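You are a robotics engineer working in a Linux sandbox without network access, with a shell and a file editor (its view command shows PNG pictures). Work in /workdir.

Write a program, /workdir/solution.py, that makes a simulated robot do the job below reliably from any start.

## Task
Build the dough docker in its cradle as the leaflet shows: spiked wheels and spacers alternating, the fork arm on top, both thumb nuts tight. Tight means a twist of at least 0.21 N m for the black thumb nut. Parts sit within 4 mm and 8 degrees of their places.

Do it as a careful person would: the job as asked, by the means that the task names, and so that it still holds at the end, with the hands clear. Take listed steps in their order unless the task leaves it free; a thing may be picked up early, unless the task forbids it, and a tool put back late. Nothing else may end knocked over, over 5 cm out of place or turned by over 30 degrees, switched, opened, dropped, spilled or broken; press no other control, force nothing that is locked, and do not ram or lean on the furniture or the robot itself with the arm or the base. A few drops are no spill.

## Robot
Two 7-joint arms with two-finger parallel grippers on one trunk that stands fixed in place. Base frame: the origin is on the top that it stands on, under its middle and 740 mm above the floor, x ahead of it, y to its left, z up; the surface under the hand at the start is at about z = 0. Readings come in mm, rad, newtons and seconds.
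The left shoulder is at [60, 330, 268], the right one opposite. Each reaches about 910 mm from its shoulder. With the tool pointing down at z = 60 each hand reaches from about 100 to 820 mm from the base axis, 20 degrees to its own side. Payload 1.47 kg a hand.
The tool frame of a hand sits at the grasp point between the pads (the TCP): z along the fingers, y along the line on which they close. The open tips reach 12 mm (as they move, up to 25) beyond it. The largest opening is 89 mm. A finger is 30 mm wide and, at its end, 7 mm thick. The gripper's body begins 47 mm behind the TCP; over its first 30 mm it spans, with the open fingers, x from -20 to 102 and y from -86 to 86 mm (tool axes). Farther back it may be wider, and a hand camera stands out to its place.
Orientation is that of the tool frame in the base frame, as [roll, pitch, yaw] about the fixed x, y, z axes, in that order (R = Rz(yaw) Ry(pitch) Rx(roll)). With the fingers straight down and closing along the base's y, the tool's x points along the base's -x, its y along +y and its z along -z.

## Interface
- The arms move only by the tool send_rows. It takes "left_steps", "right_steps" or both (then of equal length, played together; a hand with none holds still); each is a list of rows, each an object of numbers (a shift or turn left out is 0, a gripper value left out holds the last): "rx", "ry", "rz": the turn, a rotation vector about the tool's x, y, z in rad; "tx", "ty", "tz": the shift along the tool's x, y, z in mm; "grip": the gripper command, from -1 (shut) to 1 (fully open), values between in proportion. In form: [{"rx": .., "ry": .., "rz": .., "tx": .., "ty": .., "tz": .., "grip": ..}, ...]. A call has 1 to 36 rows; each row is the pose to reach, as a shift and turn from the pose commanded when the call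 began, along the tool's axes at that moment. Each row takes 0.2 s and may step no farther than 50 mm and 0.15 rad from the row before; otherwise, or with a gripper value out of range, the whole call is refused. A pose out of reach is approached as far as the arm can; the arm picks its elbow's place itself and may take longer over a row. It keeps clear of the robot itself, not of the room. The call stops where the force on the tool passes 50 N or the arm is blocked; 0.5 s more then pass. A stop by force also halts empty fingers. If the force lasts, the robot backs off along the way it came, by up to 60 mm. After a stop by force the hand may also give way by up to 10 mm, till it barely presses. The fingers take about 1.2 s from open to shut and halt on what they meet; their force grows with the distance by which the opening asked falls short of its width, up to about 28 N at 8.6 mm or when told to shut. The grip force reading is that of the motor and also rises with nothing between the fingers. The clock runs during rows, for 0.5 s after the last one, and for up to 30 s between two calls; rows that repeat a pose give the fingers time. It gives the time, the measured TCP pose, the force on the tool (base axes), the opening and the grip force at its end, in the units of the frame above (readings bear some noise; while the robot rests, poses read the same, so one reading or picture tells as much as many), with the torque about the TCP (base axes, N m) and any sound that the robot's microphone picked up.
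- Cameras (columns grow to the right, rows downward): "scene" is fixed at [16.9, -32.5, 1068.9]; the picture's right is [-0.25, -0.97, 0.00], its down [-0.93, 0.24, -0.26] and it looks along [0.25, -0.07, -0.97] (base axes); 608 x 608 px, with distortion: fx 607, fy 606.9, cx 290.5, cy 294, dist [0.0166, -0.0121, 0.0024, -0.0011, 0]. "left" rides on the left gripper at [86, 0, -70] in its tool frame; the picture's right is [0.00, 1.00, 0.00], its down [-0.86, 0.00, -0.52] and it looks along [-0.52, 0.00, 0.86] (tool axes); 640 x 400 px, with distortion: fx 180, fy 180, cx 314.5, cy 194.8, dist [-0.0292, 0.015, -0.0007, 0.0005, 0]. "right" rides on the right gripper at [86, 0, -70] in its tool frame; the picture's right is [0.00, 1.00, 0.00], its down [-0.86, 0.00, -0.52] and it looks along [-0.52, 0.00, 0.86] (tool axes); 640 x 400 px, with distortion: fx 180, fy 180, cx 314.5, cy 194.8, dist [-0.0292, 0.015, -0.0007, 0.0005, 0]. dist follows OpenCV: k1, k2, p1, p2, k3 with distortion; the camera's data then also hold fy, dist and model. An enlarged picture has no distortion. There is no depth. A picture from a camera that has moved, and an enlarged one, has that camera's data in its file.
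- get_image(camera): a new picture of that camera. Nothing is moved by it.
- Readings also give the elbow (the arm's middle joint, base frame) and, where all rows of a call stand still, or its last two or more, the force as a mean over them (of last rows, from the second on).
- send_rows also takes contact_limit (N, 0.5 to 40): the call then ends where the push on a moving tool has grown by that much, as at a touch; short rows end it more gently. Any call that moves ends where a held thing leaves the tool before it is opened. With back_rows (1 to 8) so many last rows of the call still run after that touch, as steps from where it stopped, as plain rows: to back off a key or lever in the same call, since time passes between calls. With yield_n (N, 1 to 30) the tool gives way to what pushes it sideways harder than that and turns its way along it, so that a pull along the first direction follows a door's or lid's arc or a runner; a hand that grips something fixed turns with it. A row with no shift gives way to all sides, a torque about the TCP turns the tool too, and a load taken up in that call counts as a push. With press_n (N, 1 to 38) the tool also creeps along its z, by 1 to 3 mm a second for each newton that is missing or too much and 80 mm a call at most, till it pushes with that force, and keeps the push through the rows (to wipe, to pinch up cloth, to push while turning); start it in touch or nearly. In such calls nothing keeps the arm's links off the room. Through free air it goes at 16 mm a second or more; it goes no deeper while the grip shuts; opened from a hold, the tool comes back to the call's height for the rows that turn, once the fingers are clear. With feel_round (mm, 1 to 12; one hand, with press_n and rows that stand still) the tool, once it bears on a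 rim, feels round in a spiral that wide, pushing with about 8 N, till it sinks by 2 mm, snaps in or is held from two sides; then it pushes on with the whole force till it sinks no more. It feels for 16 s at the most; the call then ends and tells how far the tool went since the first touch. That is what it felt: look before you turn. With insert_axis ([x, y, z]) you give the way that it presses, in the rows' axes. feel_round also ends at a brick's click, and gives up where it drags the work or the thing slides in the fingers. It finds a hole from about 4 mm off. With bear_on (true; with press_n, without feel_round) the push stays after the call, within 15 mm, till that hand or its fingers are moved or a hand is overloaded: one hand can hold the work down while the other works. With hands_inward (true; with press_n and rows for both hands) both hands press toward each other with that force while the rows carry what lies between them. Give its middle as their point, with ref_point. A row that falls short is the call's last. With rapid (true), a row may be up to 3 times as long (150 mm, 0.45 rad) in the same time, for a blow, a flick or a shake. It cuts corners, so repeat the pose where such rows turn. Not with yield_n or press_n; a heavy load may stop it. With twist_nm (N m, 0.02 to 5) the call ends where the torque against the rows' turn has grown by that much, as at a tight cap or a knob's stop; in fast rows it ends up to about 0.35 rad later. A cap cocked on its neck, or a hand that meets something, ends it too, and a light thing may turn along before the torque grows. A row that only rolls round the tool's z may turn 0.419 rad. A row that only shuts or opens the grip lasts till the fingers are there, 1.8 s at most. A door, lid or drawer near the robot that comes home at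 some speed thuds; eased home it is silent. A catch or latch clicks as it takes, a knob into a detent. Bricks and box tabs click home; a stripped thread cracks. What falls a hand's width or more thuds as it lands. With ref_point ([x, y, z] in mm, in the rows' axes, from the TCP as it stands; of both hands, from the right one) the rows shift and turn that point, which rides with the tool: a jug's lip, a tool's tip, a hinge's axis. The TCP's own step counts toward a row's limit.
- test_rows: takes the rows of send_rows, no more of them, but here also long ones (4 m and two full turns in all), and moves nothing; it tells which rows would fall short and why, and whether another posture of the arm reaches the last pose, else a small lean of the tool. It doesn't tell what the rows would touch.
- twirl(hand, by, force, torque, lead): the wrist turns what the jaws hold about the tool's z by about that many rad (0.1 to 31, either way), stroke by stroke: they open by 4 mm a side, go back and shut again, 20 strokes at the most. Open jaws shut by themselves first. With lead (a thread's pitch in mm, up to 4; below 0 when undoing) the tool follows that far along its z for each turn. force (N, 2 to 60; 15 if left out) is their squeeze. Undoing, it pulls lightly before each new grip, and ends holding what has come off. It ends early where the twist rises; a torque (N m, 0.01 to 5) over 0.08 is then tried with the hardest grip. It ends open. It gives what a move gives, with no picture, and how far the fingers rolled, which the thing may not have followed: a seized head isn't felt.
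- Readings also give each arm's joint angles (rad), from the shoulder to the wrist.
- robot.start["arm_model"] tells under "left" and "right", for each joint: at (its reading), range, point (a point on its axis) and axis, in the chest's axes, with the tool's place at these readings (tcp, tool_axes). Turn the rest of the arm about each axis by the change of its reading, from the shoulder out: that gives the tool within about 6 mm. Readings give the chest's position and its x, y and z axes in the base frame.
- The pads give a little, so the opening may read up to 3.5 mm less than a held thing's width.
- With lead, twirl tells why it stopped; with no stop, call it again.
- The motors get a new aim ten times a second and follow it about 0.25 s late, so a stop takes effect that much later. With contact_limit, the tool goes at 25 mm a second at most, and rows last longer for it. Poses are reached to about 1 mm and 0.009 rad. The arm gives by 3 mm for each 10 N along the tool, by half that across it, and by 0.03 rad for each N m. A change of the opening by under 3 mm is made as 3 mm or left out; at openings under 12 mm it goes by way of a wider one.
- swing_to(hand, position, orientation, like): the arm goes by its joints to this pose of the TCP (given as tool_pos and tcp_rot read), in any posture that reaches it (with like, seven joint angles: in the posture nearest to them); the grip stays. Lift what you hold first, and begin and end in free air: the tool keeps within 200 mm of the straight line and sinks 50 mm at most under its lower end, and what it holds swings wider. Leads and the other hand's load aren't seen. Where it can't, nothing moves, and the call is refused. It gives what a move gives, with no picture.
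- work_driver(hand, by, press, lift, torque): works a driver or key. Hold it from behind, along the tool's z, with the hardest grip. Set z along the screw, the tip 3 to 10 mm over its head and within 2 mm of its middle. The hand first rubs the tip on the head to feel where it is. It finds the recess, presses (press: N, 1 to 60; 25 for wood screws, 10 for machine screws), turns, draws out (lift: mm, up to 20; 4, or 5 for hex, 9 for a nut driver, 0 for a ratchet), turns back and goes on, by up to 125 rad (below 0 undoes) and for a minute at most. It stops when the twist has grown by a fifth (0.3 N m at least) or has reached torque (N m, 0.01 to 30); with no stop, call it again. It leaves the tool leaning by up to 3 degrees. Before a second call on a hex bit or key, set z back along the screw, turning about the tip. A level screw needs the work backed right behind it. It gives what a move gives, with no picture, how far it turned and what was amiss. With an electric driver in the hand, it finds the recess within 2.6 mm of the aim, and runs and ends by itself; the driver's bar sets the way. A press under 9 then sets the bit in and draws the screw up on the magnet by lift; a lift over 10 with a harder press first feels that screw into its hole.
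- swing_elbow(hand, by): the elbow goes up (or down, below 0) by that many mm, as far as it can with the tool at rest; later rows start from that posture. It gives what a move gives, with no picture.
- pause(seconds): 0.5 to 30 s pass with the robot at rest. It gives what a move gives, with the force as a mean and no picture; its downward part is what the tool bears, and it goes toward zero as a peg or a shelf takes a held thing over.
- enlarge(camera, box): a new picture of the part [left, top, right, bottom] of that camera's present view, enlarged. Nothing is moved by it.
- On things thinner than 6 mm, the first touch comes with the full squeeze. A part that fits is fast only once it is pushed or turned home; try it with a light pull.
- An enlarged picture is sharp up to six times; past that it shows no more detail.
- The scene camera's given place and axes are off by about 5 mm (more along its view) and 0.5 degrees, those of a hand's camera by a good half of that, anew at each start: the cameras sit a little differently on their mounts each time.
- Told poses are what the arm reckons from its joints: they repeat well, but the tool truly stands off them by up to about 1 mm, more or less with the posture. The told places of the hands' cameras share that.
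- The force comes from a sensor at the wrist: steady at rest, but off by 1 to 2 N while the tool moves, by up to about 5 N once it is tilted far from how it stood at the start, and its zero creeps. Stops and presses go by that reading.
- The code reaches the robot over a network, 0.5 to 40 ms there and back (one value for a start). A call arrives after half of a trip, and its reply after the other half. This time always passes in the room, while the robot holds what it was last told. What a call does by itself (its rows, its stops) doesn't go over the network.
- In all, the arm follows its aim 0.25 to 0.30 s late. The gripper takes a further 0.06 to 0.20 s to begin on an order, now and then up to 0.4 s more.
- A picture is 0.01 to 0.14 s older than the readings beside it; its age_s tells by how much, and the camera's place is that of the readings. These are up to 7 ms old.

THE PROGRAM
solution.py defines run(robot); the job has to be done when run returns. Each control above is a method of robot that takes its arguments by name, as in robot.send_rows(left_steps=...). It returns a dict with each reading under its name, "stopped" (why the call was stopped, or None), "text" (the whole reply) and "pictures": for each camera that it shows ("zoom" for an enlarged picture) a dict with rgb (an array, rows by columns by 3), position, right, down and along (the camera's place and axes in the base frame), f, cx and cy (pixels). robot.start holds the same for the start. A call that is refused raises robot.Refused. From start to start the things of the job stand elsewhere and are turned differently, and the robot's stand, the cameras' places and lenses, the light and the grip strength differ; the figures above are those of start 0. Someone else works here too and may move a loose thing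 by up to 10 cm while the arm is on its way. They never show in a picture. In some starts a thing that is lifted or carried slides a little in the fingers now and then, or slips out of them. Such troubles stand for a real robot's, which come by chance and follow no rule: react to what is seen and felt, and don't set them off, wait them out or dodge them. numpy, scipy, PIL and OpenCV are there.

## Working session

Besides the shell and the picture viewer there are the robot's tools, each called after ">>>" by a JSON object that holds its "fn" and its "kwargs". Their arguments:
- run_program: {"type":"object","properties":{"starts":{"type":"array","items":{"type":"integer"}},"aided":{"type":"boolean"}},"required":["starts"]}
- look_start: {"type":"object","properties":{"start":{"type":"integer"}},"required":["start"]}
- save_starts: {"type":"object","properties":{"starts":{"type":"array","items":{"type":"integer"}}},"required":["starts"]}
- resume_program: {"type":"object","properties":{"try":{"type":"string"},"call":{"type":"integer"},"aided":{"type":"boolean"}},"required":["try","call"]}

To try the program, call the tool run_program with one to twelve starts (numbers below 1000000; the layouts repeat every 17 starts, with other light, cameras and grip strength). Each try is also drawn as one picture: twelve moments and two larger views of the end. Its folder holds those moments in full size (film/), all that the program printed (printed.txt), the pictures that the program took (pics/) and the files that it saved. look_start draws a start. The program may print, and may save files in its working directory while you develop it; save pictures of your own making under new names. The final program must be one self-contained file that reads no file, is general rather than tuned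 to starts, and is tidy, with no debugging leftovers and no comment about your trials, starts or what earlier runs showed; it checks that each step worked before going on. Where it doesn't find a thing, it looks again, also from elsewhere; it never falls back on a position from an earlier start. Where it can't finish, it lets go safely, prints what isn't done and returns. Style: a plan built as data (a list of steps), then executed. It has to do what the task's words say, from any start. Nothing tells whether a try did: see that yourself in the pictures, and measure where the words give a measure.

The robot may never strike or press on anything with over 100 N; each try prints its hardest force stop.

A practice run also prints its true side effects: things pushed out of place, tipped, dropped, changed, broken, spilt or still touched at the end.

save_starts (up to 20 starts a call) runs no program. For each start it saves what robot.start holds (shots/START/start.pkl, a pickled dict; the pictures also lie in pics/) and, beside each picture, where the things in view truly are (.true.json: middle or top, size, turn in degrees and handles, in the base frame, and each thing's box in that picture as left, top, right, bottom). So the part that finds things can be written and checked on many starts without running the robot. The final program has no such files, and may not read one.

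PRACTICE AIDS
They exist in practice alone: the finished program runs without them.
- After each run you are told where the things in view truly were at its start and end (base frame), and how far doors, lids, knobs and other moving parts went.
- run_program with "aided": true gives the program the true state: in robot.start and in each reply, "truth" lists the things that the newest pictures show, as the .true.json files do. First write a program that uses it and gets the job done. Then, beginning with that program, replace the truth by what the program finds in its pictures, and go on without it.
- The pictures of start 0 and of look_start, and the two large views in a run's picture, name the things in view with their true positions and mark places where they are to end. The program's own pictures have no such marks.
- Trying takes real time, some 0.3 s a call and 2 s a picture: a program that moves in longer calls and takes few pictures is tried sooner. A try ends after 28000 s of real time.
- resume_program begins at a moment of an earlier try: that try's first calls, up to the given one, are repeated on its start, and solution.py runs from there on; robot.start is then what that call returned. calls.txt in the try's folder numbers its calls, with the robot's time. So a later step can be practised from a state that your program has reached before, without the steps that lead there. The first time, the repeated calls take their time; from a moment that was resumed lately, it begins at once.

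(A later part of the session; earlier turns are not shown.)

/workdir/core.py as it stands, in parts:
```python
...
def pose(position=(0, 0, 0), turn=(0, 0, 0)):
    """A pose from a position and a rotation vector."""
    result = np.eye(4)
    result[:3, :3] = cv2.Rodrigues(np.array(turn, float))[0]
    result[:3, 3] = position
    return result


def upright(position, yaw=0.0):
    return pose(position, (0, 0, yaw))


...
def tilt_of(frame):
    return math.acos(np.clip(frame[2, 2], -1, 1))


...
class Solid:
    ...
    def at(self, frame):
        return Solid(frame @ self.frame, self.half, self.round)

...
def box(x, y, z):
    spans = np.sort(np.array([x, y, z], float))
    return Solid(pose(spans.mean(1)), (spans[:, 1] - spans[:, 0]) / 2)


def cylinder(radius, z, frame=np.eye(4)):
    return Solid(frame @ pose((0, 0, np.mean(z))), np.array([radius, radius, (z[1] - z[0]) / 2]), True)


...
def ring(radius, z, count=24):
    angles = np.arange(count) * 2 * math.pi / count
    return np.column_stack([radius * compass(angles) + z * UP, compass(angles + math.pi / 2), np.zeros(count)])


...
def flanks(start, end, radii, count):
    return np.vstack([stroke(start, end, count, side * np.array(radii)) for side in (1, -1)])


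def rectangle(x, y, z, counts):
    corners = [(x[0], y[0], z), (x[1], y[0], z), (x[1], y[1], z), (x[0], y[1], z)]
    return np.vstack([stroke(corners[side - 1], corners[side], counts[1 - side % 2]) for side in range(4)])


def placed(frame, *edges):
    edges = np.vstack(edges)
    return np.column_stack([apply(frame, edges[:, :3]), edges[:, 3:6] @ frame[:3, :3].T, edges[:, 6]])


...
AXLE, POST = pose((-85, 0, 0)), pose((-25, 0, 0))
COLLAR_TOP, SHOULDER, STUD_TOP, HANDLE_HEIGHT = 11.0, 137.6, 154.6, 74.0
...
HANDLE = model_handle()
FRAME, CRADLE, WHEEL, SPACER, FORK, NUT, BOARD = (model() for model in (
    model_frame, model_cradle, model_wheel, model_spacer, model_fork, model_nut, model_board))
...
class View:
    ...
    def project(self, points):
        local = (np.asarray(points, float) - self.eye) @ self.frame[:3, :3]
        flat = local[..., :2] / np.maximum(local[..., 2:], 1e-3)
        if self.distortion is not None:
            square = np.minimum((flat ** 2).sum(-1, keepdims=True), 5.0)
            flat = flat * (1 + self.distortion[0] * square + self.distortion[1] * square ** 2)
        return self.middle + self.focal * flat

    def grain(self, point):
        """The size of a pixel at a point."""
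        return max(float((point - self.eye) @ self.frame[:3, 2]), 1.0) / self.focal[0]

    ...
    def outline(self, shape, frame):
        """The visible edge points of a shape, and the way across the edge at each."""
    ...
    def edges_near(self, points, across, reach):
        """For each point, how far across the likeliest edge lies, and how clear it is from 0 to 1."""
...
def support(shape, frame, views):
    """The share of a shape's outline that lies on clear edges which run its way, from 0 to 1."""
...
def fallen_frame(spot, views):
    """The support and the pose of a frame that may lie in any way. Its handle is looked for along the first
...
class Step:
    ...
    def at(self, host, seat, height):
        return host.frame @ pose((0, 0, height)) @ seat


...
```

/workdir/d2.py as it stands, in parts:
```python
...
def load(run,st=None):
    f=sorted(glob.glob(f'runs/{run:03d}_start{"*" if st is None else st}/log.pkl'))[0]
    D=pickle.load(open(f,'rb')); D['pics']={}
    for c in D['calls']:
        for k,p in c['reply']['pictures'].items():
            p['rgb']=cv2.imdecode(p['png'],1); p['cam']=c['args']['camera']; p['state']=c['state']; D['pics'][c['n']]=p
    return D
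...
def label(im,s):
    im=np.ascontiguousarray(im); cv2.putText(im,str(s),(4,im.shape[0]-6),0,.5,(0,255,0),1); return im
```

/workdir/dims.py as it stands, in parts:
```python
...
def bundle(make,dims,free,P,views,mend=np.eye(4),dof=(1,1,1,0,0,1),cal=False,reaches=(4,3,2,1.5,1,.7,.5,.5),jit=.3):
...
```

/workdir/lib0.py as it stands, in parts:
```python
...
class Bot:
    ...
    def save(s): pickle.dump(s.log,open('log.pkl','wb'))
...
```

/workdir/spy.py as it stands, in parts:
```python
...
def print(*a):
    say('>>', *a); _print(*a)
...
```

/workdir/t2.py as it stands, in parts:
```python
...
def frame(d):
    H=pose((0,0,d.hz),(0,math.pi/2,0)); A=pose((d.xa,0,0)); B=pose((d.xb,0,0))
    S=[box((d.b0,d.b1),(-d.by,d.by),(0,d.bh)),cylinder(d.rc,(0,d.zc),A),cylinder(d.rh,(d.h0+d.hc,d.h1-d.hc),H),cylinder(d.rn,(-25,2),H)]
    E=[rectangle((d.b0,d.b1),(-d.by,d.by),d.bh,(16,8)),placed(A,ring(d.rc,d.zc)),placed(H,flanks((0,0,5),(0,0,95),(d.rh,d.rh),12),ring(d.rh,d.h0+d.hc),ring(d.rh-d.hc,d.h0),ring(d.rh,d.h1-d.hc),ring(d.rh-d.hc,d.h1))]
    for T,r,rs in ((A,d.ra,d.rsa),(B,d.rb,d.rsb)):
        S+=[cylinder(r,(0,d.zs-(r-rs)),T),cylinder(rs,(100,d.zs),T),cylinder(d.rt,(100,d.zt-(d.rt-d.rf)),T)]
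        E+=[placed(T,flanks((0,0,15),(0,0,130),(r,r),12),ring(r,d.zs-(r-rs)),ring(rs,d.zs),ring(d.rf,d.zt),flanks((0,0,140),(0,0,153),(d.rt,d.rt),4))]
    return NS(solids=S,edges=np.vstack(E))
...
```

```bash
cd /workdir && cat src/g_pilot.py; cat t70.py
```

```text
# ---------------------------------------------------------------- what stands where

class Bench:
    """The things found so far, and what stands fixed around them."""

    def __init__(self, start, arms):
        self.arms = arms
        self.board = None
        self.things = []
        self.built = []         # what is joined to the frame, posed in the frame's axes
        self.holders = []
        scene_camera = box((-35, 35), (-35, 35), (-60, 5)).at(camera_frame(start["pictures"]["scene"]))
        self.rig = [cylinder(60, (0, 1100)), scene_camera]
        for arm in arms:
            x, y, height = arm.kinematics.shoulder
            self.rig += [cylinder(84.5, (0, 105), pose((x, y, 0))), cylinder(KEEP_OUT, (0, height), pose((x, y, 0)))]

    def all_of(self, shape):
        return [thing for thing in self.things if thing.shape is shape]

    def the(self, shape):
        if not self.all_of(shape):
            raise Trouble(f"the {shape.name} is not to be seen")
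        return self.all_of(shape)[0]

    def missing(self, shape):
        held = [arm.load for arm in self.arms if arm.load]
        return shape.count - sum(thing.shape is shape for thing in self.things + self.built + held)

    def add(self, thing):
        self.things.append(thing)
        shape = thing.shape
        if thing.lies_flat and abs(shape.foot(thing.frame) - shape.floors[0]) < 3:
            self.holders += [solid.at(thing.frame) for solid in shape.holder]

    def solids(self, *spared):
        """The room taken by the robot's stand and by all things but the spared ones."""
        frames = [thing.frame for thing in (*self.things, *spared) if thing.shape is FRAME][:1]
        joined = [Thing(part.shape, frame @ part.frame) for frame in frames for part in self.built]
        return self.rig + [solid for thing in self.things + joined if thing not in spared for solid in thing.solids]

    def screens(self, *spared):
        """What may stand between a camera and a thing."""
        return [LEAFLET.at(self.board)] + self.solids(*spared)

    def room_above(self, spots, *spared):
        """How far the air that a hand needs above each spot keeps from the things around."""
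        crowd = self.holders + self.screens(*spared)
        return np.min([solid.distance(spots + height * UP) for solid in crowd for height in (5, 60, 120)], axis=0)

    def obstacles(self, *spared):
        return [solid.at(self.board) for solid in BOARD.solids + BOARD.holder] + self.holders + self.solids(*spared)


# ---------------------------------------------------------------- getting about

CRUISE = 228.0      # the hand travels above this, clear of the finished docker
JAW_PLAY = {ROOMY: 20.0, TIGHT: 12.0, SNUG: 5.0, BARE: 0.0}     # how much wider than a part the jaws open
ELBOW_ROOM = 65.0


@dataclass
class Route:
    """A way down to a goal: straight from the top, then plumb for the last `rise` mm."""
    joints: np.ndarray
    top: np.ndarray
    goal: np.ndarray
    way_out: np.ndarray
    rise: float
    load: Thing
    opening: float


class Pilot:
    """Moves the arms about without touching anything; one works while the other is parked."""

    def __init__(self, bench):
        self.bench, self.arms = bench, bench.arms

    def other(self, arm):
        return next(other for other in self.arms if other is not arm)

    def obstacles(self, arm, *spared):
        other = self.other(arm)
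        return self.bench.obstacles(*spared) + other.solids(other.parking)

    @staticmethod
    def elbow_room(arm, joints, obstacles):
        """How far the arm's core, from the elbow to the wrist, keeps from the obstacles."""
        points = arm.kinematics.core(joints)
        return min(solid.distance(points).min() for solid in obstacles)

    def is_roomy(self, arm, joints, obstacles):
        hand = apply(arm.kinematics.forward(joints)[0], arm.cloud[::5])
        return self.elbow_room(arm, joints, obstacles) > ELBOW_ROOM and is_clear(hand, arm.housing(joints))

    def choose_parking(self):
        """Turns each arm's parking posture as far outward as the room allows."""
        obstacles = self.bench.obstacles()
        for arm, bearing in itertools.product(self.arms, np.arange(0.0, 0.75, 0.1)):
            joints = arm.folded(bearing)
            hand = apply(arm.kinematics.forward(joints)[0], hand_cloud(FULL_OPENING))
            if bearing == 0 or is_clear(hand, obstacles, 25) and self.elbow_room(arm, joints, obstacles) > 90:
                arm.parking = joints

    def postures(self, arm, tool, obstacles):
        for joints in arm.kinematics.postures(tool):
            if arm.kinematics.leeway(joints) > 0.12 and self.is_roomy(arm, joints, obstacles):
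                yield joints

    def descent(self, arm, stops, obstacles):
        """The posture at the first stop that leaves the most leeway on the way through the others, or None."""
        kinematics, best, best_leeway = arm.kinematics, None, 0.0
        for start in self.postures(arm, stops[0], obstacles):
            joints, leeway = start, kinematics.leeway(start)
            for here, there in zip(stops, stops[1:]):
                joints = None if joints is None else kinematics.trace(joints, here, there, 0.08)
                leeway = min(leeway, kinematics.leeway(joints))
            if leeway > best_leeway + 0.04 and self.is_roomy(arm, joints, obstacles):
                best, best_leeway = start, leeway
            if best_leeway > 0.35:
                break
        return best

    def route(self, arm, goal, load, spare, rise=25.0, spared=()):
        """A route on which the hand, open or shut on a load, gets to a pose and away again, or None."""
        obstacles = [solid for solid in self.obstacles(arm, *spared)
                     if solid.frame[2, 3] > CRUISE or solid.distance(goal[:3, 3]) < 300 or solid.half.max() > 150]
        opening = load.width + JAW_PLAY[spare]
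        hand = np.vstack([hand_cloud(width, spare) for width in (load.width, opening)])
        near = shifted(goal, rise * UP)
        if not all(is_clear(apply(tool, hand), obstacles) for tool in between(near, goal, 12)[::-1]):
            return None
        climb, cloud = max(CRUISE - apply(near, hand)[:, 2].min(), 30), np.vstack([hand, load.hull])
        for way_out in (UP, -goal[:3, 2])[:2 if -0.99 < goal[2, 2] < -0.5 else 1]:
            top = shifted(near, way_out * climb / way_out[2])
            joints = self.descent(arm, (top, near, goal), obstacles)
            if joints is not None and all(is_clear(apply(tool, cloud), obstacles) for tool in between(near, top, 20)):
                return Route(joints, top, goal, way_out, rise, load, opening)
        return None

    def swing_clear(self, arm, start, end):
        other = self.other(arm)
        obstacles = self.bench.obstacles() + other.solids(other.joints)
        hand, cloud = hand_cloud(round(arm.opening))[::5], arm.cloud[::3]
        least = min(ELBOW_ROOM, self.elbow_room(arm, start, obstacles)) - 3
        for joints in np.linspace(start, end, 3 + int(np.abs(end - start).max() / 0.12))[1:-1]:
            tool = arm.kinematics.forward(joints)[0]
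            if not (apply(tool, hand)[:, 2].min() > CRUISE - 30 and is_clear(apply(tool, cloud), obstacles, 4)
                    and self.elbow_room(arm, joints, obstacles) > least):
                return False
        return True

    def swing(self, arm, joints, target=None):
        """Swings an arm to a posture, directly or by way of higher ones."""
        def raised(posture):
            return posture - (0, 0.3, 0, 0, 0, -0.3, 0)

        ends = arm.joints, joints
        drawn_in = [np.r_[posture[0], arm.parking[1:6], posture[6]] for posture in ends]
        for stops in ([], [raised(np.mean(ends, axis=0))], [*map(raised, ends)], drawn_in, [arm.parking]):
            way = [arm.joints, *stops, joints]
            if all(self.swing_clear(arm, start, end) for start, end in zip(way, way[1:])):
                with contextlib.suppress(NoWay):
                    for stop in stops:
                        arm.swing(stop)
                    arm.swing(joints, target)
                    return
        raise NoWay(f"the {arm.name} arm has no clear way there")

    def climb(self, arm, ways, most, move):
        """Moves the hand toward cruising height by the first of the ways that the arm can follow."""
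        height = CRUISE - apply(arm.aim, hand_cloud(round(arm.opening)))[:, 2].min()
        if height < 8:
            return
        for way in ways:
            with contextlib.suppress(NoWay):
                if move(shifted(arm.aim, way * min(height, most) / way[2])):
                    raise Trouble(f"the {arm.name} hand is held back")
                return
        raise NoWay(f"the {arm.name} hand has no way up")

    def rise(self, arm):
        """Takes the hand up to cruising height: plumb at first, then the way it came down."""
        inward = unit((arm.kinematics.shoulder - arm.aim[:3, 3]) * (1, 1, 0))
        ways = [UP, *(UP + 0.4 * inward @ upright(0, k * math.pi / 2)[:3, :3] for k in (0, 2, 1, 3))]
        self.climb(arm, ways, 25.0, arm.glide)
        self.climb(arm, [arm.way_out, *ways], math.inf, arm.line)
        arm.way_out = UP

    def park(self, arm):
        if not arm.parked:
            self.rise(arm)
            self.swing(arm, arm.parking)

    def travel(self, arm, joints, target, way_out=UP):
        self.park(self.other(arm))
        self.rise(arm)
        self.swing(arm, joints, target)
        arm.way_out = way_out

    def go_and_see(self, points, screens, arms, eyes=(), heading=None, height=255.0):
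        """Takes a camera to where it sees the points well, from another side than the given eyes do.
        Returns its arm, or None if there is no such place."""
        middle = points.mean(0)
        points = points[::max(len(points) // 60, 1)]
        screens = [solid for solid in screens if solid.distance(middle) < 350]
        options = []
        for arm, bearing, (ahead, aside) in itertools.product(
                arms, np.arange(12) * math.pi / 6 + (heading or 0.0),
                ((110, 0), (40, 0), (170, 0), (90, 110), (90, -110), (230, 0))):
            tool = tool_pose(apply(upright(middle * (1, 1, 0), bearing), (86 - ahead, aside, height)), bearing)
            distance = level_distance(tool[:3, 3], arm.kinematics.shoulder)
            if not 165 < distance < 690 or tool[0, 3] < 100:
                continue
            view = arm.wide_view(tool).behind(screens)
            likeness = max((unit(eye - middle) @ unit(view.eye - middle) for eye in eyes), default=0.0)
            turn = abs(wrap(bearing - (heading_of(arm.tool) if heading is None else heading)))
            options.append((10 * (1 - view.shows(points).mean()) + 20 * max(likeness - 0.84, 0)
                            + np.linalg.norm(view.eye - middle) / 60 + distance / 400 + arm.parked
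                            + 3 * bool(arm.load) + turn * (0.15 if heading is None else 2), arm, tool))
        for _, arm, tool in sorted(options, key=lambda option: option[0]):
            obstacles = self.obstacles(arm)
            if is_clear(apply(tool, arm.cloud), obstacles, 15):
                for joints in self.postures(arm, tool, obstacles):
                    with contextlib.suppress(NoWay):
                        self.travel(arm, joints, tool)
                        return arm
        return None


from dims import *
import re
def mends(run,st):
    tr=open(f'runs/{run:03d}_start{st}/trace.txt').read(); out={}
    for m in re.findall(r'CALIBRATE.*',tr):
        v=[float(x) for x in re.findall(r'-?\d+\.?\d*(?:e-?\d+)?',m)]; out[m.split()[1]]=pose(v[6:9],np.radians(v[9:12]))
    return out
if __name__=='__main__':
    D=load(44,164); M=mends(44,164)
    v=V(D,225,M['right'])
    g=[g for g in FRAME.grips if g.width==14]
    for grip in g:
        L=Thing(FRAME,inverse(grip.tool()),14)
        if np.abs(L.frame[:3,3]-(66,-25,89.06)).max()<1: break
    sc,fr=find_in_fingers(L,v.tool,20*UP,v)
    print(sc,twist_between(v.tool@L.frame,fr)*((1,),(57.3,)), math.degrees(tilt_of(fr)))
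    for n in (219,220,221,222,223,224,226):
        c=[c for c in D['calls'] if c['n']==n][0]['state']; print(n,c['right_tcp_rot'],c['right_joint angles'])
```

```bash
cd /workdir && sed -n 250,280p src/i_fitter.py; cat dims.py | head -60; python3 build.py >/dev/null; cat > t75.py <<'E'
from dims import *
cases=pickle.load(open('fallen.pkl','rb'))
for c in cases: print(c[0],c[1],c[2],c[3])
E
OMP_NUM_THREADS=1 python3 t75.py
```

```text
        shut = arm.opening
        if abs(shut - width) > 3:
            arm.open_to(route.opening)
            raise Trouble(f"the fingers shut to {shut:.0f} mm, which is not the {shape.name}")
        arm.load = Thing(shape, inverse(arm.tool) @ thing.frame, width)
        self.pilot.rise(arm)
        self.failed.pop()

    def drag(self, arm, thing, route, shift):
        """Drags a part that is too hemmed in to be grasped, and looks where it came to lie."""
        say('DRAG', arm.name, thing.position, shift, route.goal[:3, 3], route.goal[:3, 2], math.degrees(heading_of(route.goal)))
        self.pilot.travel(arm, route.joints, route.top, route.way_out)
        arm.open_to(0.0)
        arm.glide(shifted(route.goal, route.rise * UP))
        self.bench.things.remove(thing)
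        arm.line(shifted(route.goal, 4 * UP), 2.5, contact_limit=2.0)
        arm.line(shifted(route.goal, -6 * thing.lies_flat * UP), 1.0, contact_limit=2.0)
        arm.line(shifted(arm.aim, shift), 2.0, contact_limit=6.0)
        self.scout.search_near(thing.position + shift / 2)

    def lay_down(self, arm, taker):
        """Lays what the hand holds on a free spot; returns how it should now lie."""
        load, is_frame = arm.load, arm.load.shape is FRAME
        route = (self.way_to_stand if is_frame else self.way_down)(arm, load, taker)
        if route is None:
            raise Trouble(f"there is no free spot for the {load.shape.name}")
        resting = route.goal @ load.frame
        say('LAY', resting[:3, 3], 'tilt %.0f' % math.degrees(tilt_of(resting)), 'yaw %.0f' % math.degrees(yaw_of(resting)), route.joints)
        self.pilot.travel(arm, route.joints, route.top, route.way_out)
        if is_frame:        # it swings in the fingers as it is turned up
            resting = shifted(resting, -4 * UP)
from d2 import *
from scipy.optimize import least_squares
from types import SimpleNamespace as NS
def hand(w):
    t=tip_reach(w); S=[box((-25,25),(-52,52),(-100,-44))]
    for s in (1,-1): S+=[box((-15,15),(s*w/2,s*(w/2+7)),(t-38,t)),box((-10,10),(s*w/2,s*(w/2+13)),(t-45,t-15)),box((-15,15),(s*w/2,s*(w/2+17)),(t-75,t-38)),box((-10,10),(s*w/2,s*(w/2+42)),(t-95,t-50))]
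    return S
def V(D,n,mend=np.eye(4)):
    p=D['pics'][n]; c=p['cam']
    if c=='scene': return View(p)
    s=D['start']; T=pose(s[c+'_tool_pos'],Rotation.from_euler('xyz',s[c+'_tcp_rot']).as_rotvec())
    mount=inverse(T)@camera_frame(s['pictures'][c]); tool=camera_frame(p)@inverse(mount)
    v=View(p,mend,[x.at(tool) for x in hand(p['state'][c+'_grip_width'])]); v.told=camera_frame(p); v.tool=tool; v.n=n
    return v
def bundle(make,dims,free,P,views,mend=np.eye(4),dof=(1,1,1,0,0,1),cal=False,reaches=(4,3,2,1.5,1,.7,.5,.5),jit=.3):
    dims=dict(dims); P=P.copy(); mend=mend.copy(); dof=np.array(dof,float); nv=len(views); J=np.zeros((nv,3))
    for reach in reaches:
        sh=make(NS(**dims)); obs=[]
        for v,j in zip(views,J):
            v.frame=shifted(v.told@mend,j); X,A,seen=v.outline(sh,P); idx=np.flatnonzero(seen)
            if len(idx)==0: obs.append(None); continue
            off,cl=v.edges_near(X[idx],A[idx],reach); Tg=X[idx]+A[idx]*off[:,None]
            obs.append((idx,apply(inverse(v.frame),Tg),A[idx]@v.frame[:3,:3],cl/(0.05+.4*v.grain(X[idx].mean(0)))))
        fr=free if reach<=2 else []
        def un(x):
            d=dict(dims); 
            for k,dx in zip(fr,x[12+3*nv:]): d[k]+=dx
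            return d,P@pose(x[:3]*dof[:3],x[3:6]*dof[3:]/100),mend@pose(x[6:9]*cal,x[9:12]*cal/100),x[12:12+3*nv].reshape(-1,3)
        def res(x,split=False):
            d,Q,m,jj=un(x); E=placed(Q,make(NS(**d)).edges); out=[]
            for v,o,j in zip(views,obs,jj):
                if o is None: continue
                idx,Tg,A,w=o; f=shifted(v.told@m,j); e=E[idx]; ac=unit(np.cross(e[:,3:6],e[:,:3]-f[:3,3])); X=apply(inverse(f),e[:,:3]+ac*e[:,6:])
                r=((X-Tg)*A).sum(1); c=max(reach/4,.15)
                out.append(r if split else np.sign(r)*np.sqrt(np.log1p((r/c)**2))*c*w/3)
            if split: return out
            return np.concatenate(out+[x[:12]*.05,x[12+3*nv:]*.05,jj.ravel()/jit])
        x=np.zeros(12+3*nv+len(fr)); x[12:12+3*nv]=J.ravel()
        x=least_squares(res,x,max_nfev=8).x; R=res(x,True); dims,P,mend,J=un(x)
    for v,j in zip(views,J): v.frame=shifted(v.told@mend,j)
    print('dims',{k:round(float(dims[k]),2) for k in free}); print('pose',P[:3,3],'yaw %.2f tilt %.2f'%(np.degrees(yaw_of(P)),np.degrees(tilt_of(P))),'mend',mend[:3,3],np.degrees(turn_of(mend)),'mad',np.array([np.median(np.abs(r)) for r in R]),'jit',np.abs(J).max(0))
    return dims,P,mend
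def draw(v,sh,P,scale=1,crop=True,gamma=.7,size=None):
    X,A,seen=v.outline(sh,P); uv=v.project(X[seen]); im=(255*(v.rgb/255.)**gamma).astype(np.uint8); o=np.zeros(2)
    if crop and len(uv):
        lo=np.maximum(uv.min(0)-20,0).astype(int); hi=(uv.max(0)+20).astype(int); im=im[lo[1]:hi[1],lo[0]:hi[0]]; o=lo
    if size: scale=min(size[0]/im.shape[1],size[1]/im.shape[0])
    im=cv2.resize(im,None,fx=scale,fy=scale,interpolation=cv2.INTER_CUBIC)
    for p in (uv-o+.5)*scale-.5: cv2.circle(im,tuple((p*16).astype(int).tolist()),18,(255,0,0),-1,cv2.LINE_AA,4)
    return label(im,getattr(v,'n',''))
44 164 [143, 145] [0.29, 479.0, -54.81, 29.27, 44.7, 88.7]
44 164 [164, 166] [0.26, 477.91, -53.84, 35.21, 44.2, 95.0]
44 164 [201, 203] [0.62, 478.1, -54.14, 35.65, 44.2, 95.3]
44 164 [205, 207] [0.39, 478.61, -53.24, 36.95, 44.5, 95.7]
44 158 [132, 134] [0.64, 296.63, -101.55, 43.82, 101.4, 99.9]
44 158 [138, 140] [0.59, 296.42, -101.41, 45.9, 101.3, 100.5]
44 158 [197, 199] [0.63, 295.83, -100.61, 43.19, 101.5, 100.1]
44 158 [201, 203] [0.41, 295.61, -99.88, 42.29, 101.4, 99.4]
34 12 [156, 158] [0.61, 251.99, -313.7, 35.52, -116.7, 94.2]
34 12 [162, 164] [0.57, 252.17, -314.02, 34.55, -116.7, 93.9]
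34 12 [182, 184] [0.57, 252.18, -314.19, 34.53, -116.7, 94.0]
34 12 [218, 220] [0.58, 251.64, -314.44, 36.56, -116.7, 95.4]
34 13 [134, 136] [0.67, 191.95, -154.79, 30.98, 113.3, 77.1]
34 13 [158, 160] [0.68, 193.75, -150.93, 30.51, 114.4, 77.4]
34 13 [164, 166] [0.68, 194.09, -150.25, 31.43, 114.3, 78.0]
34 3 [147, 149] [0.34, 392.59, -314.42, 40.61, 85.0, 93.9]
34 3 [183, 185] [0.62, 393.07, -313.48, 43.09, 85.2, 95.1]
34 3 [187, 189] [0.39, 392.63, -313.26, 42.43, 85.5, 94.5]
34 4 [133, 135] [0.58, 419.93, -176.36, 27.87, -59.5, 96.5]
34 4 [154, 156] [0.63, 418.38, -174.59, 24.49, -59.6, 94.0]
34 4 [158, 160] [0.52, 418.54, -175.1, 25.83, -59.2, 95.1]
34 4 [182, 184] [0.61, 418.31, -175.62, 28.25, -59.1, 96.7]
34 9 [139, 141] [0.55, 382.02, 53.21, 33.52, -61.9, 94.8]
34 9 [196, 198] [0.63, 382.94, 52.04, 29.9, -61.8, 92.0]
34 9 [200, 202] [0.65, 383.44, 52.26, 30.87, -61.9, 92.8]
34 9 [206, 208] [0.59, 383.28, 52.01, 30.24, -62.0, 92.9]
```

```bash
cd /workdir && cat d2.py | head -50; cat > t75.py <<'E'
from dims import *
cases=pickle.load(open('fallen.pkl','rb'))
out=[]; ims=[]
for i,(run,st,pics,v,views) in enumerate(cases):
    # spot: upright frame with the same handle
    best=None
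    for side in (1,-1):
        P=upright(v[1:4],math.radians(v[4]))@pose(turn=(side*math.radians(v[5]),0,0))
        sc,fr=fallen_frame(P,views)
        if best is None or sc>best[0]: best=(sc,fr)
    sc,fr=best; out.append(best)
    print(i,run,st,pics,v[0],'->',round(sc,2),fr[:3,3].round(1),round(math.degrees(tilt_of(fr)),1),[round(support(FRAME,fr,[w]),2) for w in views],flush=True)
pickle.dump(out,open('fallen_fit.pkl','wb'))
E
time OMP_NUM_THREADS=1 python3 t75.py
```

```text
import pickle,glob,json,re,math,numpy as np,cv2
from PIL import Image
from dev import tile, truth, start
import core
from core import *
np.set_printoptions(precision=2,suppress=True,linewidth=200)
def load(run,st=None):
    f=sorted(glob.glob(f'runs/{run:03d}_start{"*" if st is None else st}/log.pkl'))[0]
    D=pickle.load(open(f,'rb')); D['pics']={}
    for c in D['calls']:
        for k,p in c['reply']['pictures'].items():
            p['rgb']=cv2.imdecode(p['png'],1); p['cam']=c['args']['camera']; p['state']=c['state']; D['pics'][c['n']]=p
    return D
def view_old(D,n,mend=np.eye(4)):
    p=D['pics'][n]; c=p['cam']
    if c=='scene': return View(p)
    s=D['start']; T=pose(s[c+'_tool_pos'],Rotation.from_euler('xyz',s[c+'_tcp_rot']).as_rotvec())
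    mount=inverse(T)@camera_frame(s['pictures'][c])
    return View(p,mend,camera_frame(p)@inverse(mount),p['state'][c+'_grip_width'])
def ortho(v,c,z,hx,hy,res,yaw=0,grid=None):
    xs=np.arange(-hx,hx,res); ys=np.arange(hy,-hy,-res); U,V=np.meshgrid(xs,ys)
    X=np.stack([c[0]+U*np.cos(yaw)-V*np.sin(yaw),c[1]+U*np.sin(yaw)+V*np.cos(yaw),0*U+z],-1)
    uv=v.project(X).astype(np.float32)
    im=np.clip(cv2.remap(v.rgb,uv[...,0],uv[...,1],cv2.INTER_CUBIC),0,255).astype(np.uint8)
    if grid:
        for g in np.arange(-2000,2000,grid):
            u=int(round((g+hx)/res)); w=int(round((hy-g)/res))
            if 0<=u<im.shape[1]: im[::4,u]=(255,0,0); cv2.putText(im,'%g'%g,(u+2,12),0,.4,(255,255,0))
            if 0<=w<im.shape[0]: im[w,::4]=(255,0,0); cv2.putText(im,'%g'%g,(2,w-2),0,.4,(255,255,0))
    return im
def F(i): return np.array([t for t in truth(i%17) if t['name']=='docker frame'][0]['centre'])
def label(im,s):
    im=np.ascontiguousarray(im); cv2.putText(im,str(s),(4,im.shape[0]-6),0,.5,(0,255,0),1); return im
0 44 164 [143, 145] 0.29 -> 0.62 [478.8 -54.9  30.8] 89.3 [0.59, 0.64]
1 44 164 [164, 166] 0.26 -> 0.65 [477.9 -53.8  36.3] 95.2 [0.64, 0.67]
2 44 164 [201, 203] 0.62 -> 0.6 [478.1 -54.2  36.2] 95.1 [0.61, 0.58]
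3 44 164 [205, 207] 0.39 -> 0.72 [478.4 -53.3  37.9] 95.8 [0.73, 0.7]
4 44 158 [132, 134] 0.64 -> 0.64 [ 296.6 -101.5   44.3] 99.9 [0.73, 0.54]
5 44 158 [138, 140] 0.59 -> 0.59 [ 296.4 -101.4   46.4] 100.5 [0.58, 0.59]
6 44 158 [197, 199] 0.63 -> 0.62 [ 295.8 -100.6   43.5] 100.1 [0.71, 0.54]
7 44 158 [201, 203] 0.41 -> 0.67 [295.6 -99.9  42.7] 99.5 [0.65, 0.69]
8 34 12 [156, 158] 0.61 -> 0.62 [ 252.1 -313.7   35.5] 94.2 [0.61, 0.63]
9 34 12 [162, 164] 0.57 -> 0.57 [ 252.3 -314.    34.4] 93.9 [0.56, 0.58]
10 34 12 [182, 184] 0.57 -> 0.59 [ 159.  -373.1  -44.2] 13.2 [0.53, 0.66]
11 34 12 [218, 220] 0.58 -> 0.59 [ 251.7 -314.4   36.6] 95.4 [0.62, 0.56]
12 34 13 [134, 136] 0.67 -> 0.66 [ 191.9 -154.7   31.8] 77.1 [0.67, 0.64]
13 34 13 [158, 160] 0.68 -> 0.69 [ 193.7 -151.    31.9] 77.7 [0.71, 0.67]
14 34 13 [164, 166] 0.68 -> 0.7 [ 194.  -150.1   32.3] 78.1 [0.7, 0.7]
15 34 3 [147, 149] 0.34 -> 0.73 [ 392.6 -314.4   41.6] 93.9 [0.69, 0.76]
16 34 3 [183, 185] 0.62 -> 0.62 [ 393.1 -313.5   44. ] 95.1 [0.6, 0.64]
17 34 3 [187, 189] 0.39 -> 0.79 [ 392.7 -313.2   43.4] 94.6 [0.76, 0.81]
18 34 4 [133, 135] 0.58 -> 0.56 [ 420.  -176.    27.7] 96.3 [0.58, 0.54]
19 34 4 [154, 156] 0.63 -> 0.58 [ 418.7 -174.5   27.5] 96.3 [0.49, 0.68]
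20 34 4 [158, 160] 0.52 -> 0.58 [ 418.8 -174.7   27. ] 96.0 [0.63, 0.52]
21 34 4 [182, 184] 0.61 -> 0.59 [ 418.6 -175.1   28.8] 97.0 [0.56, 0.61]
22 34 9 [139, 141] 0.55 -> 0.58 [475.4  -7.  -43.7] 15.4 [0.54, 0.63]
23 34 9 [196, 198] 0.63 -> 0.68 [382.9  52.1  30.5] 92.1 [0.65, 0.71]
24 34 9 [200, 202] 0.65 -> 0.65 [383.4  52.3  31.6] 92.9 [0.62, 0.68]
25 34 9 [206, 208] 0.59 -> 0.6 [478.7  -8.1 -44.3] 14.0 [0.58, 0.63]
real	5m37.752s
user	5m33.480s
sys	0m4.156s
```

```bash
cd /workdir && cat > t76.py <<'E'
from dims import *
cases=pickle.load(open('fallen.pkl','rb')); fits=pickle.load(open('fallen_fit.pkl','rb'))
ims=[]
def draw2(v,sh,P,size):
    X,A,seen=v.outline(sh,P); uv=v.project(X[seen]); im=(255*(np.clip(v.rgb,0,255)/255.)**.7).astype(np.uint8)
    off,cl=v.edges_near(X[seen],A[seen],0.6); g=cl*np.exp(-(off/(0.35+v.grain(P[:3,3])))**2)
    lo=np.maximum(uv.min(0)-20,0).astype(int); hi=(uv.max(0)+20).astype(int); im=im[lo[1]:hi[1],lo[0]:hi[0]]; o=lo
    scale=min(size[0]/im.shape[1],size[1]/im.shape[0]); im=cv2.resize(im,None,fx=scale,fy=scale,interpolation=cv2.INTER_CUBIC)
    for p,q in zip((uv-o+.5)*scale-.5,g): cv2.circle(im,tuple((p*16).astype(int).tolist()),24,(int(255*(1-q)),int(255*q),0),-1,cv2.LINE_AA,4)
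    c=np.zeros((size[1],size[0],3),np.uint8); c[:im.shape[0],:im.shape[1]]=im; return c
import sys
for i in map(int,sys.argv[1:]):
    for v in cases[i][4]: ims.append(label(draw2(v,FRAME,fits[i][1],(700,520)),f'{i} {support(FRAME,fits[i][1],[v]):.2f}'))
rows=[np.hstack(ims[k:k+2]) for k in range(0,len(ims),2)]
Image.fromarray(np.vstack(rows)).save('t76.png')
E
OMP_NUM_THREADS=1 python3 t76.py 5 9 18
```

```text
(no output)
```

View /workdir/t76.png

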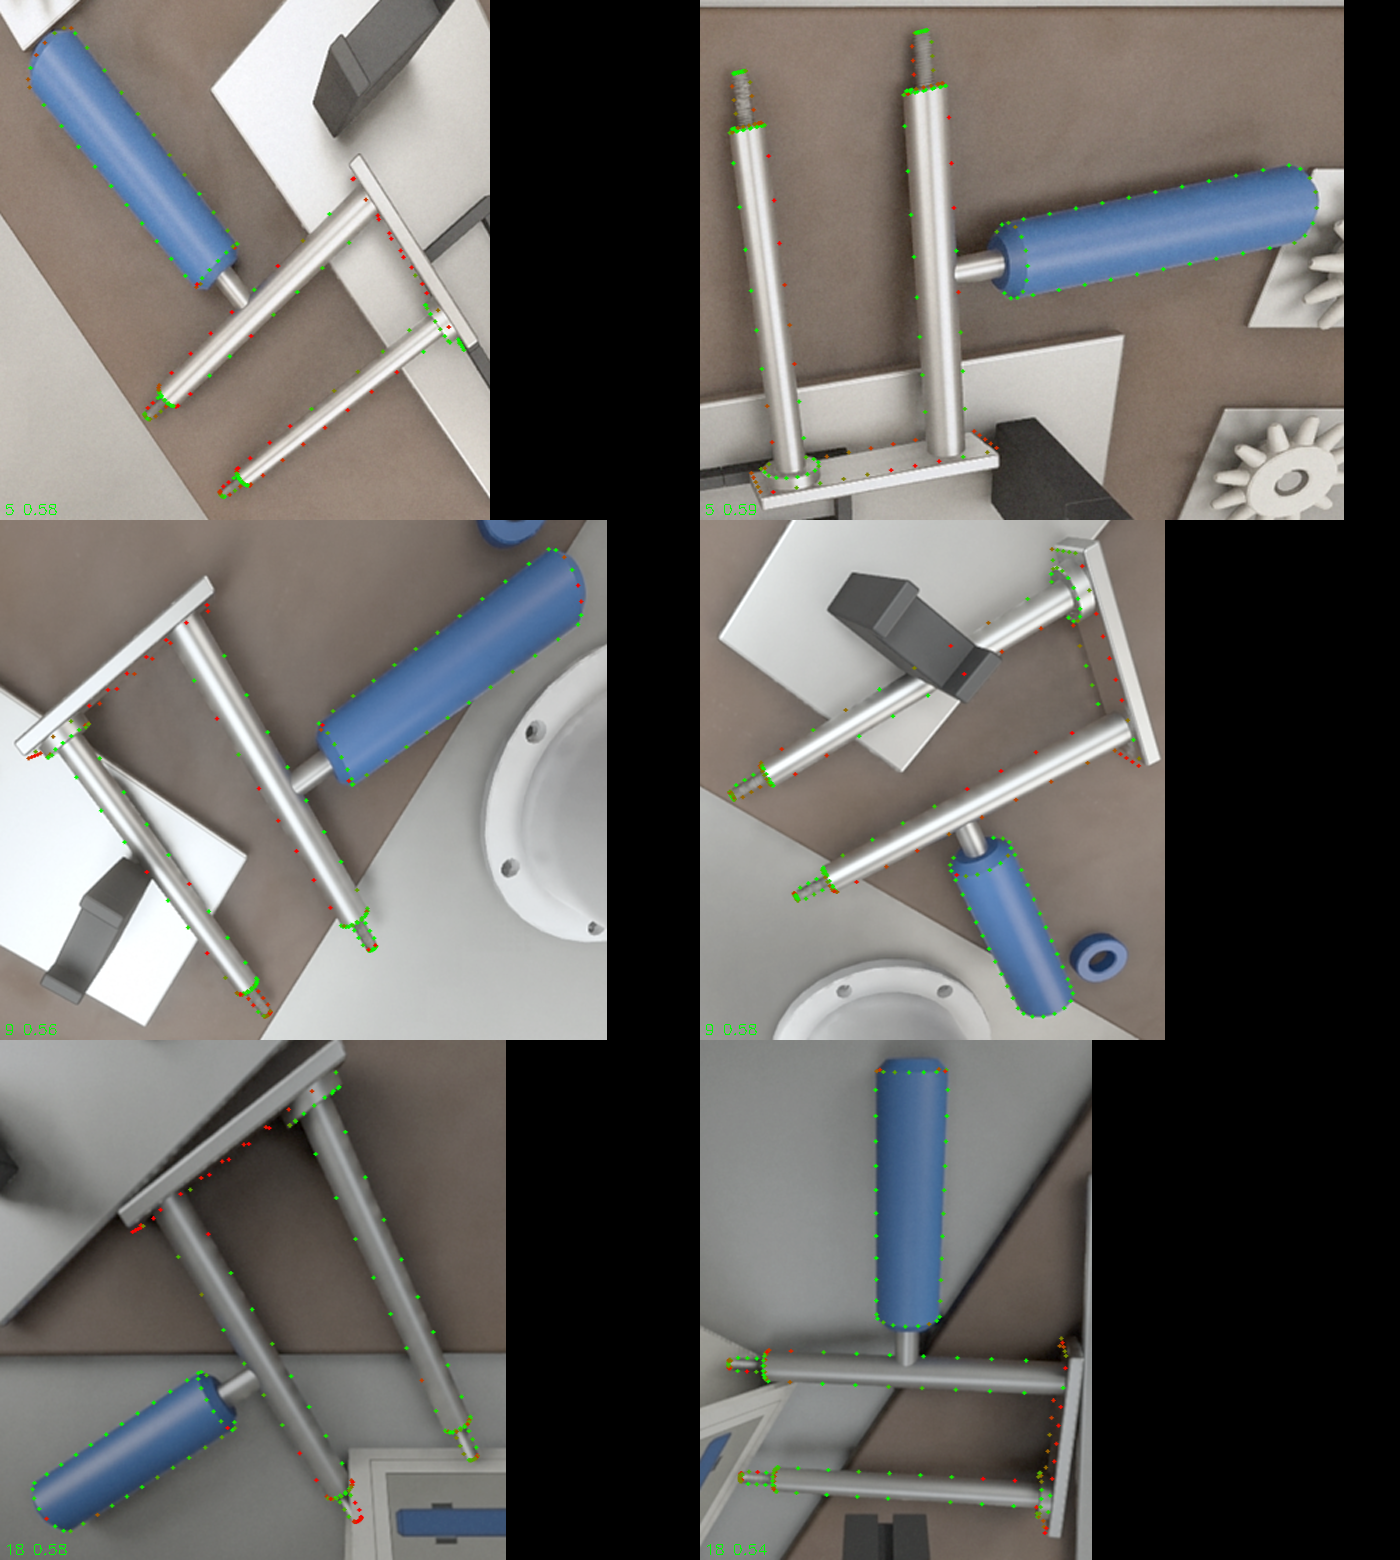

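```bash
cd /workdir && cat > t77.py <<'E'
from dims import *
cases=pickle.load(open('fallen.pkl','rb')); fits=pickle.load(open('fallen_fit.pkl','rb'))
def make(d):
    HM=pose((d.hx,0,d.hz),(0,math.pi/2,0))
    solids = [box((d.x0, d.x1), (-d.w, d.w), (d.z0, d.z1)), cylinder(d.cr, (0, d.cz), AXLE),
              HANDLE.solids[0].at(HM), cylinder(9.5, (-51.5, 51.5), HM), cylinder(d.nr, (-73.5, -48.5), HM)]
    edges = [rectangle((d.x0, d.x1), (-d.w, d.w), d.z1, (10, 5)), rectangle((d.x0, d.x1), (-d.w, d.w), d.z0, (10, 5)), placed(AXLE, ring(d.cr, d.cz, 16)),
             placed(HM, HANDLE.edges), placed(HM, flanks((0,0,-65),(0,0,-53),(d.nr,d.nr),3))]
    for column, radius in ((AXLE, d.ra), (POST, d.rp)):
        solids += [cylinder(radius, (0, SHOULDER - 1), column), cylinder(3, (SHOULDER - 1, STUD_TOP - 1), column)]
        edges.append(placed(column, flanks((0, 0, 15), (0, 0, 134), (radius, radius), 8), ring(2, STUD_TOP, 16),
                            flanks((0, 0, 140), (0, 0, 153), (d.rs, d.rs), 3), ring(radius, SHOULDER - 1, 16), ring(radius - 1, SHOULDER, 16)))
    return NS(solids=solids,edges=np.vstack(edges))
d0=dict(hx=48.5,hz=74,x0=-100,x1=-10,w=13,z0=0,z1=5.5,cr=10.5,cz=11,nr=4.5,ra=6,rp=7,rs=3)
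for idx in ((0,1,2,3),(4,5,6,7),(8,9,11),(13,14),(15,16,17),(18,19,20,21),(23,24)):
    views=[v for i in idx for v in cases[i][4]]
    for v in views: v.told=v.frame.copy()
    bundle(make,d0,list(d0),fits[idx[-1]][1],views,dof=(1,1,1,1,1,1),reaches=(2,1.5,1,.7,.6),jit=1.0)
E
time OMP_NUM_THREADS=1 python3 t77.py 2>&1 | grep dims
```

```text
dims {'hx': 48.49, 'hz': 73.98, 'x0': -99.88, 'x1': -10.06, 'w': 12.41, 'z0': 0.29, 'z1': 5.49, 'cr': 11.12, 'cz': 10.66, 'nr': 4.94, 'ra': 5.98, 'rp': 6.94, 'rs': 2.17}
dims {'hx': 48.66, 'hz': 73.95, 'x0': -99.18, 'x1': -9.95, 'w': 13.21, 'z0': 0.57, 'z1': 5.09, 'cr': 10.99, 'cz': 10.31, 'nr': 4.8, 'ra': 5.26, 'rp': 6.91, 'rs': 2.61}
dims {'hx': 48.34, 'hz': 74.19, 'x0': -100.04, 'x1': -10.71, 'w': 12.84, 'z0': 0.95, 'z1': 5.8, 'cr': 10.5, 'cz': 11.06, 'nr': 4.87, 'ra': 5.94, 'rp': 6.92, 'rs': 2.63}
dims {'hx': 48.73, 'hz': 73.95, 'x0': -100.5, 'x1': -10.35, 'w': 13.59, 'z0': 0.65, 'z1': 5.01, 'cr': 11.55, 'cz': 10.34, 'nr': 5.08, 'ra': 5.58, 'rp': 6.89, 'rs': 2.74}
dims {'hx': 48.07, 'hz': 74.17, 'x0': -99.31, 'x1': -11.37, 'w': 12.37, 'z0': 0.77, 'z1': 6.06, 'cr': 10.45, 'cz': 11.14, 'nr': 5.0, 'ra': 5.44, 'rp': 6.68, 'rs': 2.31}
dims {'hx': 48.42, 'hz': 74.08, 'x0': -99.67, 'x1': -10.66, 'w': 12.41, 'z0': 0.15, 'z1': 5.88, 'cr': 10.56, 'cz': 10.97, 'nr': 4.91, 'ra': 5.97, 'rp': 6.96, 'rs': 2.48}
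dims {'hx': 48.42, 'hz': 74.0, 'x0': -99.51, 'x1': -10.14, 'w': 12.4, 'z0': 0.17, 'z1': 5.85, 'cr': 10.78, 'cz': 10.81, 'nr': 5.05, 'ra': 5.99, 'rp': 7.02, 'rs': 2.65}
real	1m11.603s
user	1m10.672s
sys	0m0.443s
```

```bash
cd /workdir && cat held_cases.py seen_cases.py | head -80; ls -la held.pkl seen.pkl; grep -h -E "^(held|foot|slack|CHECK frame|follow frame|follow cradle)" runs/044_start155/trace.txt | head -24
```

```text
# collect the held-part sightings of runs -> held.pkl
from dims import *
import sys
num=lambda s:[float(x) for x in re.findall(r'-?\d+\.?\d*(?:e-?\d+)?',s)]
out=[]
for run in map(int,sys.argv[1:]):
  for f in sorted(glob.glob(f'runs/{run:03d}_*/trace.txt')):
    st=int(re.search(r'start(\d+)',f)[1]); D=load(run,st); mend={}; s=D['start']
    for l in open(f):
        if l.startswith('CALIBRATE'):
            v=num(l); mend[l.split()[1]]=pose(v[6:9],np.radians(v[9:12]))
        if l.startswith('LEVEL'):
            for c in mend:
                T=pose(s[c+'_tool_pos'],Rotation.from_euler('xyz',s[c+'_tcp_rot']).as_rotvec()); m=inverse(T)@camera_frame(s['pictures'][c])
                mend[c]=inverse(m)@pose((0,0,num(l)[0]))@m@mend[c]
        if l[0]=='#' and 'enlarge' in l: n=int(l.split()[0][1:])
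        if l.startswith('PICK'): kind=l.split()[2]; k=0; group=[]
        if l.startswith('held'):
            p=D['pics'][n]; c=dict(run=run,st=st,n=n,kind=kind,k=k,held=num(l),pic={q:p[q] for q in p if q not in('png','state')},mend=mend[p['cam']],tool=V(D,n).tool,w=p['state'][p['cam']+'_grip_width'],group=group); k+=1
            c['pic']['rgb']=p['png']; out.append(c); group.append(c)
        if l.startswith('height') and kind!='frame':
            v=num(l); c['ok']=v[0]<v[1]+v[2]+2.5; c['at']=v[-2:]
pickle.dump(out,open('held.pkl','wb')); print(len(out))
# collect EXAMINE / follow / CHECK sightings of nuts and spacers -> seen.pkl
from dims import *
import sys
num=lambda s:[float(x) for x in re.findall(r'-?\d+\.?\d*(?:e-?\d+)?',s)]
out=[]
for run in map(int,sys.argv[1:]):
  for f in sorted(glob.glob(f'runs/{run:03d}_*/trace.txt')):
    st=int(re.search(r'start(\d+)',f)[1]); D=load(run,st); mend={}; s=D['start']; ns=[]
    for l in open(f):
        if l.startswith('CALIBRATE'):
            v=num(l); mend[l.split()[1]]=pose(v[6:9],np.radians(v[9:12]))
        if l.startswith('LEVEL'):
            for c in mend:
                T=pose(s[c+'_tool_pos'],Rotation.from_euler('xyz',s[c+'_tcp_rot']).as_rotvec()); m=inverse(T)@camera_frame(s['pictures'][c])
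                mend[c]=inverse(m)@pose((0,0,num(l)[0]))@m@mend[c]
        if l[0]=='#' and 'enlarge' in l: ns.append(int(l.split()[0][1:]))
        m=re.match(r'(EXAMINE|follow) (spacer|thumb)',l)
        if m:
            v=num(l); views=[]
            for n in ns[-2:] if m[1]=='EXAMINE' else ns[-1:]:
                p=D['pics'][n]; pic={q:p[q] for q in p if q not in('png','state')}; pic['rgb']=p['png']
                views.append(dict(pic=pic,mend=mend[p['cam']],tool=V(D,n).tool,w=p['state'][p['cam']+'_grip_width'],cam=p['cam'],n=n))
            out.append(dict(run=run,st=st,what=m[1],kind=m[2],v=v,views=views,start={c:s['pictures'][c]['rgb'] for c in('left','right')} if not out or out[-1]['st']!=st else None))
pickle.dump(out,open('seen.pkl','wb')); print(len(out))
-rw-r--r-- 1 agent agent 190398674 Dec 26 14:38 held.pkl
-rw-r--r-- 1 agent agent 581013885 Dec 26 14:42 seen.pkl
follow frame 0.79 [ 470.22 -364.62   18.04] by [-0.31 -0.1   0.04] [-0.2  -0.2   0.17]
follow frame 0.78 [ 470.12 -364.73   18.14] by [-0.1  -0.11  0.1 ] [ 0.04 -0.03 -0.02]
follow cradle 0.93 [351.76 -68.82  22.9 ] by [ 0.57 -0.11 -0.  ] [ 0.19 -0.09  0.13]
follow cradle 0.88 [351.18 -68.61  22.44] by [-0.59  0.21 -0.46] [-0.31 -0.14  0.19]
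held 0.9 [-35.42  -0.2   81.  ] by [ 0.42 -0.1  -0.34] [-0.36  0.24  0.35]
follow cradle 0.91 [351.6  -68.75  22.34] by [ 0.42 -0.14 -0.1 ] [ 0.05  0.   -0.13]
held 0.93 [-35.83   0.25  80.97] by [-0.41  0.45 -0.03] [ 0.01 -0.11 -0.24]
slack [-0.13  0.05  0.  ]
foot [-41.83   0.5    4.84  48.08   0.66   8.89] 0
foot [-45.25   0.01   4.13  44.65   0.28   8.36] 0
foot [-44.9    0.3    1.25  45.     0.47   5.3 ] 0
foot [-45.97  -0.33   4.74  44.03  -0.42   5.01] 0
foot [-46.    -0.27   2.11  44.    -0.17   1.93] 0
CHECK frame in the cradle 0.82 [-0.02 -0.61  0.03] [-0.07  0.02  0.37]
follow frame 0.84 [ 329.68 -119.31   22.62] by [-0.01 -0.14  0.04] [ 0.15  0.18 -0.08]
follow frame 0.78 [ 329.64 -119.33   22.93] by [-0.03 -0.01  0.31] [ 0.06 -0.01 -0.07]
held 0.72 [ 1.33  0.5  15.34] by [ 1.4   0.42 -1.75] [0.3  0.32 0.07]
follow frame 0.82 [ 329.64 -119.34   23.08] by [-0.   -0.02  0.14] [-0.01 -0.03  0.  ]
held 0.75 [ 0.87  0.52 15.97] by [-0.46  0.02  0.63] [0.27 0.11 0.08]
follow frame 0.83 [ 329.71 -118.89   23.02] by [ 0.07  0.46 -0.06] [-0.09  0.15 -0.02]
follow frame 0.81 [ 329.74 -118.85   22.98] by [ 0.03  0.04 -0.04] [ 0.01  0.07 -0.  ]
held 0.85 [-0.09  0.62 21.86] by [ 0.04  0.48 -0.13] [ 0.33  0.3  -0.  ]
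follow frame 0.85 [ 329.6  -118.86   22.87] by [-0.14 -0.01 -0.11] [-0.02 -0.08  0.  ]
follow frame 0.73 [ 330.03 -118.75   22.64] by [ 0.44  0.11 -0.23] [ 0.13  0.13 -0.05]
```

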